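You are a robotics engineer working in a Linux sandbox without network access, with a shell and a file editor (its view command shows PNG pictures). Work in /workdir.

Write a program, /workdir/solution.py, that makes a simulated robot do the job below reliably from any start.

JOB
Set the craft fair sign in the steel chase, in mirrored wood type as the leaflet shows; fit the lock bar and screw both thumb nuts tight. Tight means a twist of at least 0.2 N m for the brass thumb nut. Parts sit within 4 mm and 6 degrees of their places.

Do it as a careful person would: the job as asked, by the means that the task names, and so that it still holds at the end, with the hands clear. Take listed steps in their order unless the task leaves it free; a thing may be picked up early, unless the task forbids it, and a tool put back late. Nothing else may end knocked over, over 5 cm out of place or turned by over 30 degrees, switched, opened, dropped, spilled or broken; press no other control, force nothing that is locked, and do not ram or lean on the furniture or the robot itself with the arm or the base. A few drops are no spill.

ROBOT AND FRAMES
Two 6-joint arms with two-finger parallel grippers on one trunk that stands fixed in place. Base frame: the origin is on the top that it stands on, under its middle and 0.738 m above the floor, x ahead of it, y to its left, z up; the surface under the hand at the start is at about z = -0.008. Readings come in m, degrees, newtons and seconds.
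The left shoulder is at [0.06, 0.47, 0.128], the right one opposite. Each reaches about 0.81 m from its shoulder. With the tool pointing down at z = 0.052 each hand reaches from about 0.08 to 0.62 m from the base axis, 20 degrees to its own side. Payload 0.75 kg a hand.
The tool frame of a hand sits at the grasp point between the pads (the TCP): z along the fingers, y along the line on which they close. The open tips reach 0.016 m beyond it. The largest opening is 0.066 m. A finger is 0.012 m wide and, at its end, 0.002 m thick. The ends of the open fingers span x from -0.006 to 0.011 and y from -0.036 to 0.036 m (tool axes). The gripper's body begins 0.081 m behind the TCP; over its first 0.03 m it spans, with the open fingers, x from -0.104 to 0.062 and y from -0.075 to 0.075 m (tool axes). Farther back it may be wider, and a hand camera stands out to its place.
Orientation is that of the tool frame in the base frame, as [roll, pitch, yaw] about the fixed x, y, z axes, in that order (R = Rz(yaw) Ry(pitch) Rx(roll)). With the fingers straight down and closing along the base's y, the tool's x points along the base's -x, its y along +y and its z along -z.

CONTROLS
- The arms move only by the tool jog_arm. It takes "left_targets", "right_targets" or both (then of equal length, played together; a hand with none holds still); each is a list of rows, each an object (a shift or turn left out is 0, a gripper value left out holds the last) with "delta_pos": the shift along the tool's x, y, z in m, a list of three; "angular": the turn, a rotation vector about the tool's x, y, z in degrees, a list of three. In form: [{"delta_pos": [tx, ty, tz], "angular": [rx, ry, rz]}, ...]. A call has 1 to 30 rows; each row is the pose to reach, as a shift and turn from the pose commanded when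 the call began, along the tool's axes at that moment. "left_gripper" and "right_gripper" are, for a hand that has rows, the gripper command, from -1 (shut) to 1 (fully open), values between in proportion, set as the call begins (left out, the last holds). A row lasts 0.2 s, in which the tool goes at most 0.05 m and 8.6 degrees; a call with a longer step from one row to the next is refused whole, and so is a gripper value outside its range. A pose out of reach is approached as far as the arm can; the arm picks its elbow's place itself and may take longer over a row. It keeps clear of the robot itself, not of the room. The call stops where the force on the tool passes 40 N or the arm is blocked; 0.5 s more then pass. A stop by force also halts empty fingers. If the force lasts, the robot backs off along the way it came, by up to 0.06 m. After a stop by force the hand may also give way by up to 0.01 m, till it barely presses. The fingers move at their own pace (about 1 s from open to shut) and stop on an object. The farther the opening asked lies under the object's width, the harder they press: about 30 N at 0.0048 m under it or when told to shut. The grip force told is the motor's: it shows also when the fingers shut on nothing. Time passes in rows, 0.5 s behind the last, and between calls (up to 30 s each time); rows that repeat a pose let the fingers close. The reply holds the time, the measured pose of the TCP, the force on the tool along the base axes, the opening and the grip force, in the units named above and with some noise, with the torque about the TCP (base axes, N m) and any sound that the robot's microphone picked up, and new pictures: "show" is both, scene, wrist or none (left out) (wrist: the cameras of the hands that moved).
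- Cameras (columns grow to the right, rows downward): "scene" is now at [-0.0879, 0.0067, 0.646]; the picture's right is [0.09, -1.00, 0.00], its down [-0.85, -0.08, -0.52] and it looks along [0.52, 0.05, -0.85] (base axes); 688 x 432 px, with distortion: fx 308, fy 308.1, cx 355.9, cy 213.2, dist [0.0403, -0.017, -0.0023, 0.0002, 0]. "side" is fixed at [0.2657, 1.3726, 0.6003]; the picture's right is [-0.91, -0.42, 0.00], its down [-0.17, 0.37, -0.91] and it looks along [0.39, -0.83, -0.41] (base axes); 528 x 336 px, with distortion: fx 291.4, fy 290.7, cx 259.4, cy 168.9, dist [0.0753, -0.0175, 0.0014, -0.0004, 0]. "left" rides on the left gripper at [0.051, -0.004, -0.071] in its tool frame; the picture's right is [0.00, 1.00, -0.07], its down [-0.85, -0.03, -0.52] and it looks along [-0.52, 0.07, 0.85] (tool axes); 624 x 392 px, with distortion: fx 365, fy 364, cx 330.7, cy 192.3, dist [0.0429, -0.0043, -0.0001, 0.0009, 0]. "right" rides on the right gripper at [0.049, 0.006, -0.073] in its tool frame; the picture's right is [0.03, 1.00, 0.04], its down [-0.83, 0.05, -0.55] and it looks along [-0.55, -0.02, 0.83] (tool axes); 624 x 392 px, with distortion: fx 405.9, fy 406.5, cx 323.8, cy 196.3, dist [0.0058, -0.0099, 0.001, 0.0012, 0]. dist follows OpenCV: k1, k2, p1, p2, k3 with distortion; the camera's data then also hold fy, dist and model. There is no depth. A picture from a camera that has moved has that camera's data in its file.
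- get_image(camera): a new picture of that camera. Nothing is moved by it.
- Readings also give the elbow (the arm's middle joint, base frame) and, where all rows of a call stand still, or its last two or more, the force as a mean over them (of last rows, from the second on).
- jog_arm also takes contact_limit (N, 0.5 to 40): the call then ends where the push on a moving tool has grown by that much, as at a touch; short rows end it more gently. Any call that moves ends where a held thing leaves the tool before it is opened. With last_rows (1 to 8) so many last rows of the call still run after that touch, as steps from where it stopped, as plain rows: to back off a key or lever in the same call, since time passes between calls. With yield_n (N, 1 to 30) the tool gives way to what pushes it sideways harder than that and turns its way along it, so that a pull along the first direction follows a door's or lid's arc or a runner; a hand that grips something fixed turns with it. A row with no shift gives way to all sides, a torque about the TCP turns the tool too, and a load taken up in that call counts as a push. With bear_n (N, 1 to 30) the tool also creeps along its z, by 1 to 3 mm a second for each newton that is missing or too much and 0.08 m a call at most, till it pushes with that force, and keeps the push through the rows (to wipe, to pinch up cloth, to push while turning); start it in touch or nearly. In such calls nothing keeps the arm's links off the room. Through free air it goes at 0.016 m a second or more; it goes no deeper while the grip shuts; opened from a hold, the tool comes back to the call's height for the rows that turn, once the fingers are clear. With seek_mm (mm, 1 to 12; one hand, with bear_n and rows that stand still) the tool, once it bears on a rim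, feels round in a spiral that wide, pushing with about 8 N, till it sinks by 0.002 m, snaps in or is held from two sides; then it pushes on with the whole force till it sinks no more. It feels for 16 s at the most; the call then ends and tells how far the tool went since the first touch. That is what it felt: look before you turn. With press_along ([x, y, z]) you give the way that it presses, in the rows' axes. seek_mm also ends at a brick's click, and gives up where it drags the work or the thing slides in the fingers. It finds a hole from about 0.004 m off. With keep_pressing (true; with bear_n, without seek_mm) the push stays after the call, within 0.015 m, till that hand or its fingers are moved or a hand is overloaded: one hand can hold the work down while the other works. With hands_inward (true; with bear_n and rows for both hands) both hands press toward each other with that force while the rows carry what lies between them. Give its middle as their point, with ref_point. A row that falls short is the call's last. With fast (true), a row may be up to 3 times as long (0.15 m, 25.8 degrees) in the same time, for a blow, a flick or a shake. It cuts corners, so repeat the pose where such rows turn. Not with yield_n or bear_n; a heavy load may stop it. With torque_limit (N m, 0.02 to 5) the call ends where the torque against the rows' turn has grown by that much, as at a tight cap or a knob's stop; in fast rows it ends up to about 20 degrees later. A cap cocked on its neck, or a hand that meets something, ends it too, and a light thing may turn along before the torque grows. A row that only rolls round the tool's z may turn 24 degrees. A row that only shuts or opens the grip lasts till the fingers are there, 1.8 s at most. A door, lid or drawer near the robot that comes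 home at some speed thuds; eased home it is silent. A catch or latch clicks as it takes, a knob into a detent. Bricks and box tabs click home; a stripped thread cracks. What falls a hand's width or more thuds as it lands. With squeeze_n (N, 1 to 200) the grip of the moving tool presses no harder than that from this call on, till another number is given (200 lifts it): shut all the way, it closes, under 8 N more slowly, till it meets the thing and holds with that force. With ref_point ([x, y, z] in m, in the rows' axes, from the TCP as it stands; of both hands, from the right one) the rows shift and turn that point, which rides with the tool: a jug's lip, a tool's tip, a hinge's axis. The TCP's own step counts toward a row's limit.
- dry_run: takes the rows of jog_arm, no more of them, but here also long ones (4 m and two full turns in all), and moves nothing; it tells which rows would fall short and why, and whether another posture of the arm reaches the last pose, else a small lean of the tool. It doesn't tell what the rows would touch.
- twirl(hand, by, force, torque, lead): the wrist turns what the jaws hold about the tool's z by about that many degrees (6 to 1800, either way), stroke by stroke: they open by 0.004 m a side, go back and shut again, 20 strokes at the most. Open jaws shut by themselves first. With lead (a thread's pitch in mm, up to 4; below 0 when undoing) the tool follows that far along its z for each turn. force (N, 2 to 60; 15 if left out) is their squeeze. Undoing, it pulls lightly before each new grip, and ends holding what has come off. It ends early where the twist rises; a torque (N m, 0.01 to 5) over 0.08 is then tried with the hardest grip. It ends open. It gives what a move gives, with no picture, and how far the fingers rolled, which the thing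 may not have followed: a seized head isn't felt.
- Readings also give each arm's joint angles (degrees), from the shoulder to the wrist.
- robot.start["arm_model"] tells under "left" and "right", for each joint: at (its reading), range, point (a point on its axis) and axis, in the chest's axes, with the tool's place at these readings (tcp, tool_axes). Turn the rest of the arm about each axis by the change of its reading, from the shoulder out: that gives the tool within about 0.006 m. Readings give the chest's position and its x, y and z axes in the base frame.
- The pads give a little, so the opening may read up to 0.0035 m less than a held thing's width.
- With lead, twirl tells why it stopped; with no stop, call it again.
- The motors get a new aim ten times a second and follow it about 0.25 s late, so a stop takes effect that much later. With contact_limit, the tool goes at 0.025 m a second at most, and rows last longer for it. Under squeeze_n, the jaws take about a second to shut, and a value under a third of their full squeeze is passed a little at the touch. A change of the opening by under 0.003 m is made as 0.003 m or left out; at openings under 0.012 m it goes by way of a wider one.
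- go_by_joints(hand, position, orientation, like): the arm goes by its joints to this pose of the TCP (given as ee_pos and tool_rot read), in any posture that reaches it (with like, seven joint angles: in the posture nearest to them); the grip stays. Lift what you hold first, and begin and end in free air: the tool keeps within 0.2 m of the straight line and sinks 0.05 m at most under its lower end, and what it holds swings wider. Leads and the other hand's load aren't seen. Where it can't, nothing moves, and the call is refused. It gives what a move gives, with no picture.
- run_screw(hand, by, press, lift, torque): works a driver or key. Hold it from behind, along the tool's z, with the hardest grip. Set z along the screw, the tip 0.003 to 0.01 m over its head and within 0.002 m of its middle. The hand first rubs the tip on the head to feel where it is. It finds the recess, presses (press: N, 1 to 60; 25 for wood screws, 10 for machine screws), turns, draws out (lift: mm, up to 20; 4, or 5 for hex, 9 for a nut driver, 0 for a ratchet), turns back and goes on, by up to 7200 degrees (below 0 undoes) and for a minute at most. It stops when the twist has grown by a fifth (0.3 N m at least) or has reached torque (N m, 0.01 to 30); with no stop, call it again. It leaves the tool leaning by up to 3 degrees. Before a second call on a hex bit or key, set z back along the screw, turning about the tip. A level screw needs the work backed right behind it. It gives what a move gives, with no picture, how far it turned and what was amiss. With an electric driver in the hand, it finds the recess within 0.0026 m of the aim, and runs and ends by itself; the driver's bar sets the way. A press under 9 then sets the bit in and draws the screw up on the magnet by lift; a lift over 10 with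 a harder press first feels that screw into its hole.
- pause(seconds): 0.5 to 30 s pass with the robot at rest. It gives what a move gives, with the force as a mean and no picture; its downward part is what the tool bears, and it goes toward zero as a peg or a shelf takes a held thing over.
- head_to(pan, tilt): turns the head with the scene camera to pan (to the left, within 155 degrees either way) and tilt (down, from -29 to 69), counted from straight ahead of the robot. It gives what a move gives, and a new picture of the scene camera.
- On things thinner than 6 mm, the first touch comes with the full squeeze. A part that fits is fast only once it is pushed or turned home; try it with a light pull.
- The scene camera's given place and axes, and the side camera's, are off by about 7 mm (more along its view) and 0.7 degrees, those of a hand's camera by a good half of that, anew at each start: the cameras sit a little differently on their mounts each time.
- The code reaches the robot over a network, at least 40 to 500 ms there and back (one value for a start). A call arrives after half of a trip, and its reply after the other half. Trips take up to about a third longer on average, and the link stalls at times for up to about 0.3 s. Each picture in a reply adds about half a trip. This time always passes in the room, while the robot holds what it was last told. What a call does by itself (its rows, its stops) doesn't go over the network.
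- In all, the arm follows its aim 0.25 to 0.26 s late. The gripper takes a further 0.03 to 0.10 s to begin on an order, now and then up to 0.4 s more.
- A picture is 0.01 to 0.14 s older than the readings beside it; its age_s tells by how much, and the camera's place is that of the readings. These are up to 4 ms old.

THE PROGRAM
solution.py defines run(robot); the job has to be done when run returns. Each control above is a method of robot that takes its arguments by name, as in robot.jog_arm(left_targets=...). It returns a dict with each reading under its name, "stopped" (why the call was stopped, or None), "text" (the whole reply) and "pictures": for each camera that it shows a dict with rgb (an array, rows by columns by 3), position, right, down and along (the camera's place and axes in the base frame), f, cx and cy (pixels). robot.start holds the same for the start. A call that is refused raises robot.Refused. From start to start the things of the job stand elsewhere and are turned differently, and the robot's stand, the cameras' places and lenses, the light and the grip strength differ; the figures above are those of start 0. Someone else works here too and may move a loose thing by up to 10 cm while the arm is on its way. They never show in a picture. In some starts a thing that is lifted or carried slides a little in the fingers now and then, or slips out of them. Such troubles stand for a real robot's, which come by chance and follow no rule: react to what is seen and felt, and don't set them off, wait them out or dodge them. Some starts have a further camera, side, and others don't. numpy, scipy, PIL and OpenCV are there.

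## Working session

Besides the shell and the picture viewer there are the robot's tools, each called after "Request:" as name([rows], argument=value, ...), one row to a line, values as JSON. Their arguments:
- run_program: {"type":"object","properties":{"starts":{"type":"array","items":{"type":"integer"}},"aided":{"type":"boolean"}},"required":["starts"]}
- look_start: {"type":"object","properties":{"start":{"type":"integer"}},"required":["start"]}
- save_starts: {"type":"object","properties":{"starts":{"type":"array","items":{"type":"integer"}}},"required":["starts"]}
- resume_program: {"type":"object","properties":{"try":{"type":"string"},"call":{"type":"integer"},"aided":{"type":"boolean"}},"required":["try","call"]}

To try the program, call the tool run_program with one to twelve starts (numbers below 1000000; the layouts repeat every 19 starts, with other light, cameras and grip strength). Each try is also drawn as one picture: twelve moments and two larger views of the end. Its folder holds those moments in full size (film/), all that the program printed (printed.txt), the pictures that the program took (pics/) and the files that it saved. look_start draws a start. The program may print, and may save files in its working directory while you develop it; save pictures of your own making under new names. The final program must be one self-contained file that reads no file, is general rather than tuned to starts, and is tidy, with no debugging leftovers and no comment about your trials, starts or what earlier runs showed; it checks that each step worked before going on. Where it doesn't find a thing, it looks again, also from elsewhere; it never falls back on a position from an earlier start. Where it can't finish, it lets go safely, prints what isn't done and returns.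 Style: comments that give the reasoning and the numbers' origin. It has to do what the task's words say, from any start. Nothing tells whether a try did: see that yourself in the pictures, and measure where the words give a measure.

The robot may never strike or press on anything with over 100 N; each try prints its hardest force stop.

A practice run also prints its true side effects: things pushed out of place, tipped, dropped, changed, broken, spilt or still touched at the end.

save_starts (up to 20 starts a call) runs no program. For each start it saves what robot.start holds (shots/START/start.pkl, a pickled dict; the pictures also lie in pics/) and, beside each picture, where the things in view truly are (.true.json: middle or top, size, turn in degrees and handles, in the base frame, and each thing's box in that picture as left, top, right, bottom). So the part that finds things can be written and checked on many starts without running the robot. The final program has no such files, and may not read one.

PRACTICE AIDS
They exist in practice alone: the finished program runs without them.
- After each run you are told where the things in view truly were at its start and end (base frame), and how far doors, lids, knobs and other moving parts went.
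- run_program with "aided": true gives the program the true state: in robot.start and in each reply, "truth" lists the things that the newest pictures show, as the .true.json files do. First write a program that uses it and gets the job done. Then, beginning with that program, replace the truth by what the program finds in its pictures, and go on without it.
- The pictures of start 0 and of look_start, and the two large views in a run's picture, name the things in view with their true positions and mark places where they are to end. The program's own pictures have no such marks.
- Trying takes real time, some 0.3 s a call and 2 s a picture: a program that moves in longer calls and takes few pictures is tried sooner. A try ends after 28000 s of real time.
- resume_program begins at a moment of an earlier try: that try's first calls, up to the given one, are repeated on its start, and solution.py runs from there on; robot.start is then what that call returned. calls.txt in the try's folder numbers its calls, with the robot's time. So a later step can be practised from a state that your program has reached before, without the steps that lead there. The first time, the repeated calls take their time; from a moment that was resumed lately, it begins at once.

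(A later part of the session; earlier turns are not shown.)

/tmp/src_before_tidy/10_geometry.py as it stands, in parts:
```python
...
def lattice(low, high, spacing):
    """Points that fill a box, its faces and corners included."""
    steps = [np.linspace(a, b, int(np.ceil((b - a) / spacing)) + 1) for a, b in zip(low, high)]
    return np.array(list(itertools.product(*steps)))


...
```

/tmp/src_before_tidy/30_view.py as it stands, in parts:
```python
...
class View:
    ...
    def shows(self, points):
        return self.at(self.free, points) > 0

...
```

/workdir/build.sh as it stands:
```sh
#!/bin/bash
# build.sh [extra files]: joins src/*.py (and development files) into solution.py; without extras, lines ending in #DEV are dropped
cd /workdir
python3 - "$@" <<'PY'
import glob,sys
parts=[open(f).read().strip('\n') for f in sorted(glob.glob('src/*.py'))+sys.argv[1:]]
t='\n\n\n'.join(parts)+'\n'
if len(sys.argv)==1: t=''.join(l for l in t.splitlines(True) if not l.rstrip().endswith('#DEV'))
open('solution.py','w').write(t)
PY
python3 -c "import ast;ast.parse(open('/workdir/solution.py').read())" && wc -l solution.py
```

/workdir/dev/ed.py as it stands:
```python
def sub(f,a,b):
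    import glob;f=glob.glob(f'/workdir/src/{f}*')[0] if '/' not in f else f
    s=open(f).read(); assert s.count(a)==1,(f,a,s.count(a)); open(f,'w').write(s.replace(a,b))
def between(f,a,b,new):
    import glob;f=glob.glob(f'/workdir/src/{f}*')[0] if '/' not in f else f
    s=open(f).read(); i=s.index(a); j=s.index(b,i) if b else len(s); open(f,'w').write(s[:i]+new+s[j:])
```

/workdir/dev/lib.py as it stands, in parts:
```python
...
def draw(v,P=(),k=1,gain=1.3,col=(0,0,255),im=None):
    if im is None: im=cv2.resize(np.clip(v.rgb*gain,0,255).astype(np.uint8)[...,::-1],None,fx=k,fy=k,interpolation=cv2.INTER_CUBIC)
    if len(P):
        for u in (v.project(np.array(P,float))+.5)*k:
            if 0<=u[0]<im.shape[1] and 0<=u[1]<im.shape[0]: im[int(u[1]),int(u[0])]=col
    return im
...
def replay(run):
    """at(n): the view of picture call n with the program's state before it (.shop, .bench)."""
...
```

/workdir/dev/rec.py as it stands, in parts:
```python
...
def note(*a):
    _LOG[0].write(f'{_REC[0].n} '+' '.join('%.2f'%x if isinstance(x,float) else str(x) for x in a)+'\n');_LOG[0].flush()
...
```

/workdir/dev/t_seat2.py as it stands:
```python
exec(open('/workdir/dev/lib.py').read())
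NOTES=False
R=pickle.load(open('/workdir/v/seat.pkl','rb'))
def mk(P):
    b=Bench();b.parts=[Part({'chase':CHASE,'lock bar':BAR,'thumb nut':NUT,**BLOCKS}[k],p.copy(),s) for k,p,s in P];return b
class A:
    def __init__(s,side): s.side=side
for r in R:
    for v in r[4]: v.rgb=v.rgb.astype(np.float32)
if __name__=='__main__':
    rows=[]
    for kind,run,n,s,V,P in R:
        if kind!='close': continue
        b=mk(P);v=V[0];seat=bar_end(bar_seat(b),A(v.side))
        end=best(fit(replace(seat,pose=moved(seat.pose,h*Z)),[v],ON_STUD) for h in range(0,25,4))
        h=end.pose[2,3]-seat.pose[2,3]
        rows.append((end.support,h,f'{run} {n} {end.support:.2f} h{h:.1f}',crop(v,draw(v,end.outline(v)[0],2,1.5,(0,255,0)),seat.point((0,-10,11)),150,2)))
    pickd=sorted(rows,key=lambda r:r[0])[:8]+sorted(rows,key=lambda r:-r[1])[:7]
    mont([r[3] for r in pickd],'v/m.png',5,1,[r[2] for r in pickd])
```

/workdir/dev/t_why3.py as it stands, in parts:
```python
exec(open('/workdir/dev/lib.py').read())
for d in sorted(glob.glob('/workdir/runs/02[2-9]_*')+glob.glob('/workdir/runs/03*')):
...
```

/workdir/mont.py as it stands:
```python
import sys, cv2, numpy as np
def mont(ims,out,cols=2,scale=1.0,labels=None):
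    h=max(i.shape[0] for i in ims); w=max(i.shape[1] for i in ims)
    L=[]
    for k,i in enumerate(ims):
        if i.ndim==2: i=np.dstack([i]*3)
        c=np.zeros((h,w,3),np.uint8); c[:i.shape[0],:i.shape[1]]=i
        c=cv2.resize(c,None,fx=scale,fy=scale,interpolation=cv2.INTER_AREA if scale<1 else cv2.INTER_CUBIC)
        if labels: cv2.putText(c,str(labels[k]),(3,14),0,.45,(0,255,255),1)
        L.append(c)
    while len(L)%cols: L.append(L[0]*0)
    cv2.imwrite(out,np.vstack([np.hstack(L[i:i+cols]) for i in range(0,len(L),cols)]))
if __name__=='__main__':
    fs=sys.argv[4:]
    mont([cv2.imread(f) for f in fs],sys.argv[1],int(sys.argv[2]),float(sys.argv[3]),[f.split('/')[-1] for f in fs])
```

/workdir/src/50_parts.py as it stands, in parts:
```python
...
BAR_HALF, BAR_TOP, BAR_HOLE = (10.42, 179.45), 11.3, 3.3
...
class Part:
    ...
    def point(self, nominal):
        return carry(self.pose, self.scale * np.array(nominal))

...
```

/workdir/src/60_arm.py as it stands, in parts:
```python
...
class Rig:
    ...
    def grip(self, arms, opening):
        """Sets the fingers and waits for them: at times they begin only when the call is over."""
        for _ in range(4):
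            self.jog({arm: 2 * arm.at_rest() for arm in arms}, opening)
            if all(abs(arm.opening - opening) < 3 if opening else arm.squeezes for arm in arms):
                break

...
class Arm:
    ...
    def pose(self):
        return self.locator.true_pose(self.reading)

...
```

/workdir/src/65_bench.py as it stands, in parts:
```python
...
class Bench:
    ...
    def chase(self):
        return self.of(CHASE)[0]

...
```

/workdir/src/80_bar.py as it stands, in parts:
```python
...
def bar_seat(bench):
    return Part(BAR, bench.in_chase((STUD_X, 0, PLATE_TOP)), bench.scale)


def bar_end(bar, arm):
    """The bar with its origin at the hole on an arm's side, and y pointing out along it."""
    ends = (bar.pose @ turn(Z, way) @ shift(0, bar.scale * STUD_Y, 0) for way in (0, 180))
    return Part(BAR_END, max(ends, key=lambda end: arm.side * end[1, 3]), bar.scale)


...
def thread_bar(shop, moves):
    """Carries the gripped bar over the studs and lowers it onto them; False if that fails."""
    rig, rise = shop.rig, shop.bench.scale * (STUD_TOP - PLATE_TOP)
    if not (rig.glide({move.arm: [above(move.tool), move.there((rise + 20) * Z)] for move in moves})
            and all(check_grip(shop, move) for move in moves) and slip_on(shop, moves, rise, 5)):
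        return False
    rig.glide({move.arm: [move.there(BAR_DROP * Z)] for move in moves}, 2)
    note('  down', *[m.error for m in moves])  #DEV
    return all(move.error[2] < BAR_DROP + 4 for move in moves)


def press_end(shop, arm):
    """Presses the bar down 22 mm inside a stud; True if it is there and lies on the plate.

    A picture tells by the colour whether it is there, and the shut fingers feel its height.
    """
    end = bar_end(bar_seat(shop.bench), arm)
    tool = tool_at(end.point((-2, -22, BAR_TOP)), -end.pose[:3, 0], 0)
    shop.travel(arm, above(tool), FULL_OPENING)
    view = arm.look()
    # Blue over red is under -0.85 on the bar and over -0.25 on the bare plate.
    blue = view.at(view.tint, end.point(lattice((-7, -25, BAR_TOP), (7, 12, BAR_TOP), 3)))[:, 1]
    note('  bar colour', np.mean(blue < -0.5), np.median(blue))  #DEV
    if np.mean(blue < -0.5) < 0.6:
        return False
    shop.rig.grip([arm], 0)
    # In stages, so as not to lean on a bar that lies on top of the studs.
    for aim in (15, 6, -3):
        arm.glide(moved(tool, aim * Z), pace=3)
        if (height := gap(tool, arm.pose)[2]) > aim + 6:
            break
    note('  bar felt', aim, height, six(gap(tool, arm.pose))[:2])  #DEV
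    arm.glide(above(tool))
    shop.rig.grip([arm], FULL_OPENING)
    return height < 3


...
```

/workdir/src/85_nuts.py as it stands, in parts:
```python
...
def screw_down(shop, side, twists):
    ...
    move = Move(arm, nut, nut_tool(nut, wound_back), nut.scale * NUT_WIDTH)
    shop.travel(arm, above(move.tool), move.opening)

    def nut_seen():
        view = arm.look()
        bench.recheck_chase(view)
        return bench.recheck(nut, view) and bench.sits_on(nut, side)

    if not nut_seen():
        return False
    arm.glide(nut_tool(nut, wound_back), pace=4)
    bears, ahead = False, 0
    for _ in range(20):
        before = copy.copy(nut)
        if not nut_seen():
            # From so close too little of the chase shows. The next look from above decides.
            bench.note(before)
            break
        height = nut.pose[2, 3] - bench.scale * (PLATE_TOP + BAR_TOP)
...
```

```bash
cd /workdir && python3 mont.py v/m.png 2 1 runs/038_start1021/pics/326_left.png runs/038_start1021/pics/337_right.png runs/038_start1015/pics/177_right.png runs/038_start1019/pics/085_left.png
```

```text
[ WARN:0@0.017] global loadsave.cpp:275 findDecoder imread_('runs/038_start1021/pics/337_right.png'): can't open/read file: check file path/integrity
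[ WARN:0@0.017] global loadsave.cpp:275 findDecoder imread_('runs/038_start1015/pics/177_right.png'): can't open/read file: check file path/integrity
[ WARN:0@0.017] global loadsave.cpp:275 findDecoder imread_('runs/038_start1019/pics/085_left.png'): can't open/read file: check file path/integrity
Traceback (most recent call last):
  File "/workdir/mont.py", line 15, in <module>
    mont([cv2.imread(f) for f in fs],sys.argv[1],int(sys.argv[2]),float(sys.argv[3]),[f.split('/')[-1] for f in fs])
    ~~~~^^^^^^^^^^^^^^^^^^^^^^^^^^^^^^^^^^^^^^^^^^^^^^^^^^^^^^^^^^^^^^^^^^^^^^^^^^^^^^^^^^^^^^^^^^^^^^^^^^^^^^^^^^^^
  File "/workdir/mont.py", line 3, in mont
    h=max(i.shape[0] for i in ims); w=max(i.shape[1] for i in ims)
  File "/workdir/mont.py", line 3, in <genexpr>
    h=max(i.shape[0] for i in ims); w=max(i.shape[1] for i in ims)
          ^^^^^^^
AttributeError: 'NoneType' object has no attribute 'shape'
```

View /workdir/v/m.png

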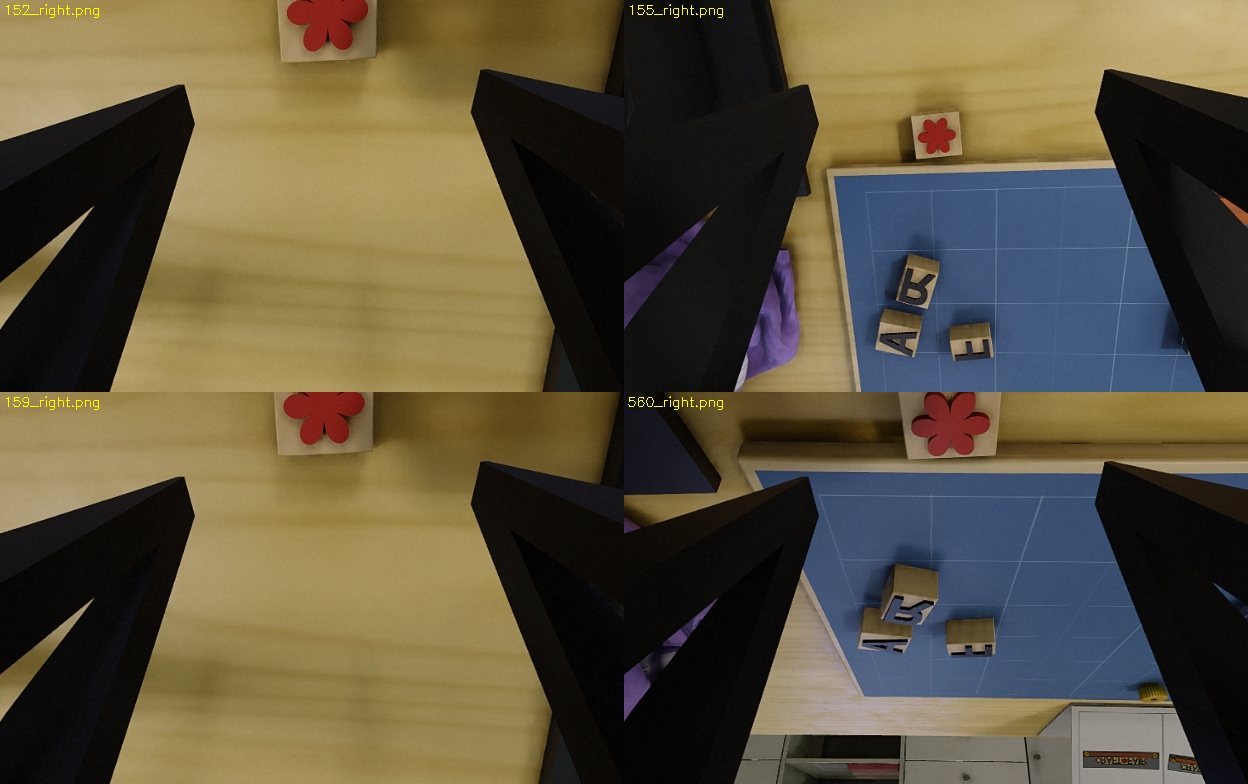

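```bash
cd /workdir && cat > dev/t_why4.py <<'E'
exec(open('/workdir/dev/lib.py').read())
at=replay('038_start1021');ims=[]
for n in (326,337):
    v=at(n);end=bar_end(bar_seat(v.bench),v.arm);P=end.point(lattice((-7,-25,BAR_TOP),(7,12,BAR_TOP),3));t=v.at(v.tint,P)
    print(np.percentile(t,(10,50,60,90),axis=0).T);ims.append(draw(v,P,gain=1))
mont(ims,'/workdir/v/m.png',2,1,['a','b'])
E
python3 dev/t_why4.py
```

```text
[[-0.34 -0.31 -0.3  -0.16]
 [-0.64 -0.58 -0.57 -0.27]]
[[-0.52 -0.48 -0.47 -0.39]
 [-1.08 -0.99 -0.98 -0.74]]
```

View /workdir/v/m.png

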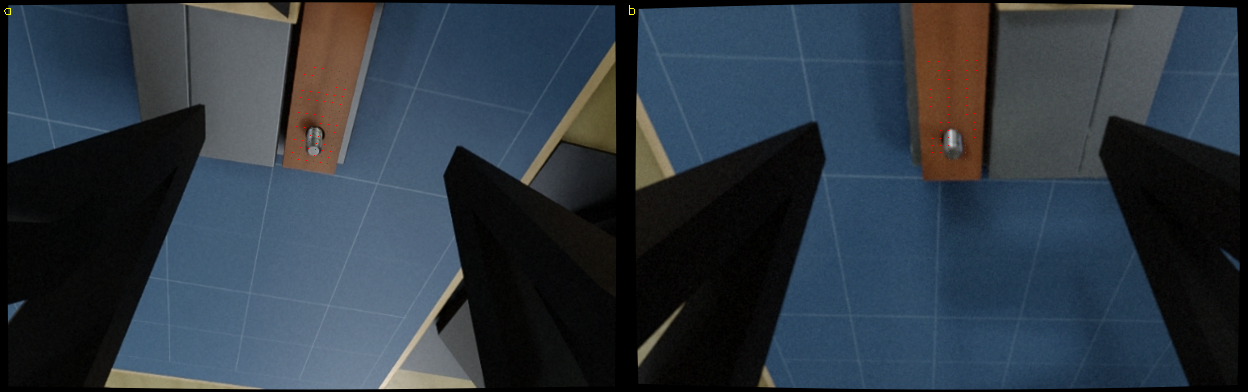

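```bash
cd /workdir && cat > dev/t_seat5.py <<'E'
__name__='x';exec(open('/workdir/dev/t_seat2.py').read())
O={'close':[],'before':[]}
for kind,run,n,s,V,P in R:
    if kind=='after': continue
    b=mk(P)
    for v in V:
      for side in ([v.side] if kind=='close' else (1,-1)):
        end=bar_end(bar_seat(b),A(side));top=end.point(lattice((-7,-25,BAR_TOP),(7,12,BAR_TOP),3));ref=top+24*b.chase.pose[:3,0];sh=v.shows(top)&v.shows(ref)
        if kind=='close': sh[:]=True
        if sh.mean()>.3:
            t=v.at(v.tint,top)[sh,1]-np.median(v.at(v.tint,ref)[sh,1]);O[kind].append((np.mean(t<-.2),np.percentile(t,60),v.shows(ref).mean()))
for k,o in O.items():
    o=np.array(o);print(k,len(o))
    for c in o.T: print('  ',np.sort(c)[[0,1,2,3,len(c)//2,-4,-3,-2,-1]])
E
python3 dev/t_seat5.py
```

```text
close 74
   [0.48 0.54 0.58 0.58 0.94 0.96 0.96 0.96 0.96]
   [-1.76 -1.72 -1.57 -1.54 -1.19 -0.12 -0.12  0.    0.  ]
   [0.39 0.4  0.51 0.57 0.99 1.   1.   1.   1.  ]
before 124
   [0.   0.   0.   0.   0.   0.01 0.01 0.01 0.01]
   [-0.02 -0.02 -0.01 -0.01  0.01  0.06  0.06  0.07  0.08]
   [0.39 0.44 0.45 0.46 1.   1.   1.   1.   1.  ]
```

```bash
cd /workdir && cat > /tmp/e5.py <<'E'
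exec(open('dev/ed.py').read())
between('80','    # Blue over red is under','        return False\n    shop.rig.grip([arm], 0)','''    top, across = end.point(lattice((-7, -20, BAR_TOP), (7, 12, BAR_TOP), 3)), shop.bench.chase.pose[:3, 0]
    wood, steel = (np.median(view.at(view.tint, points)[:, 1]) for points in (top, top + 24 * across))
    note('  bar colour', float(wood), float(steel), view.shows(top).mean())  #DEV
    # Even in glare, blue over red is lower on the bar than on the end block beside it by some 0.6.
    if wood > steel - 0.2:
''')
sub('85','''    if not nut_seen():
        return False
''','''    if not nut_seen():
        return
''')
E
python3 /tmp/e5.py; ./build.sh dev/rec.py; sed -n 71,97p src/80_bar.py; awk '$1>=42 && $1<=95' runs/038_start1022/notes.txt | grep -av "unread" | cut -c1-100 | head -30; awk '$1>=42 && $1<=70' runs/038_start1018/notes.txt | grep -av "unread" | cut -c1-100 | head -12;  awk '$1>=44 && $1<=75' runs/038_start1013/notes.txt | grep -av "unread" | cut -c1-100 | head -12
```

```text
2688 solution.py

def press_end(shop, arm):
    """Presses the bar down 22 mm inside a stud; True if it is there and lies on the plate.

    A picture tells by the colour whether it is there, and the shut fingers feel its height.
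    """
    end = bar_end(bar_seat(shop.bench), arm)
    tool = tool_at(end.point((-2, -22, BAR_TOP)), -end.pose[:3, 0], 0)
    shop.travel(arm, above(tool), FULL_OPENING)
    view = arm.look()
    top, across = end.point(lattice((-7, -20, BAR_TOP), (7, 12, BAR_TOP), 3)), shop.bench.chase.pose[:3, 0]
    wood, steel = (np.median(view.at(view.tint, points)[:, 1]) for points in (top, top + 24 * across))
    note('  bar colour', float(wood), float(steel), view.shows(top).mean())  #DEV
    # Even in glare, blue over red is lower on the bar than on the end block beside it by some 0.6.
    if wood > steel - 0.2:
        return False
    shop.rig.grip([arm], 0)
    # In stages, so as not to lean on a bar that lies on top of the studs.
    for aim in (15, 6, -3):
        arm.glide(moved(tool, aim * Z), pace=3)
        if (height := gap(tool, arm.pose)[2]) > aim + 6:
            break
    note('  bar felt', aim, height, six(gap(tool, arm.pose))[:2])  #DEV
    arm.glide(above(tool))
    shop.rig.grip([arm], FULL_OPENING)
    return height < 3

42 mount [ 1.99  4.97 -9.66  0.13 -0.11 -0.02] 1.00 0.06
45 search [-18. -40.   0.]
47 search [ 92. 110.   0.]
49 search [-144.  -38.    0.]
51 search [-138.  122.    0.]
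53 search [ -18. -202.    0.]
55 search [166. 148.   0.]
58 search [-222.  -26.    0.]
62 search [ 106. -208.    0.]
65 search [-108. -214.    0.]
67 search [-148. -196.    0.]
70 search [-216.  118.    0.]
72 search [-250.   58.    0.]
74 search [-186. -180.    0.]
76 search [-252.  -78.    0.]
80 search [ 136. -256.    0.]
85 search [198. 232.   0.]
88 search [-254. -174.    0.]
90 search [-172.  270.    0.]
90 survey 1.01 IRF*CAATFR 2 1
90 move letter R [-198. -382.   -1.] 0 right False [-140. -222.    0.] tilt 0 0
95   down [ 0.77 -1.19 -0.08]
42 mount [ 0.98  2.41  4.98  0.07 -0.15 -0.1 ] 1.00 0.05
44 search [-146.  -64.    0.]
47 search [-152.   86.    0.]
50 search [184.  46.   0.]
53 search [-220.   74.    0.]
55 search [-238.  -72.    0.]
58 search [-166. -226.    0.]
62 search [138. 312.   0.]
66 search [ 104. -360.    0.]
69 search [-268. -288.    0.]
69 survey 1.01 ICARAFR*TF 2 1
69 move letter R [   1. -350.   11.] 0 right False [ 37. -44.   0.] tilt 0 0
44 mount [-5.21  0.78  6.47 -0.28 -0.32 -0.13] 1.00 0.07
44 survey 1.00 AFRFC*ITAR 2 1
53 search [ -36. -186.    0.]
55 search [   4. -184.    0.]
57 search [ -16. -126.    0.]
59 search [  28. -130.    0.]
61 search [   2. -274.    0.]
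61 move letter R [ -76. -330.   11.] 0 right False [-140. -222.    0.] tilt 0 0
65   down [-0.39  0.37 -1.43]
66   shut -1.1 [-0.5   0.41 -1.91] 33.3
69   held [-0.02  0.01 -1.18  0.04 -0.09  0.02] 0.73
73   placed True [-0.15  0.26  0.   -0.   -0.   -0.16]
```

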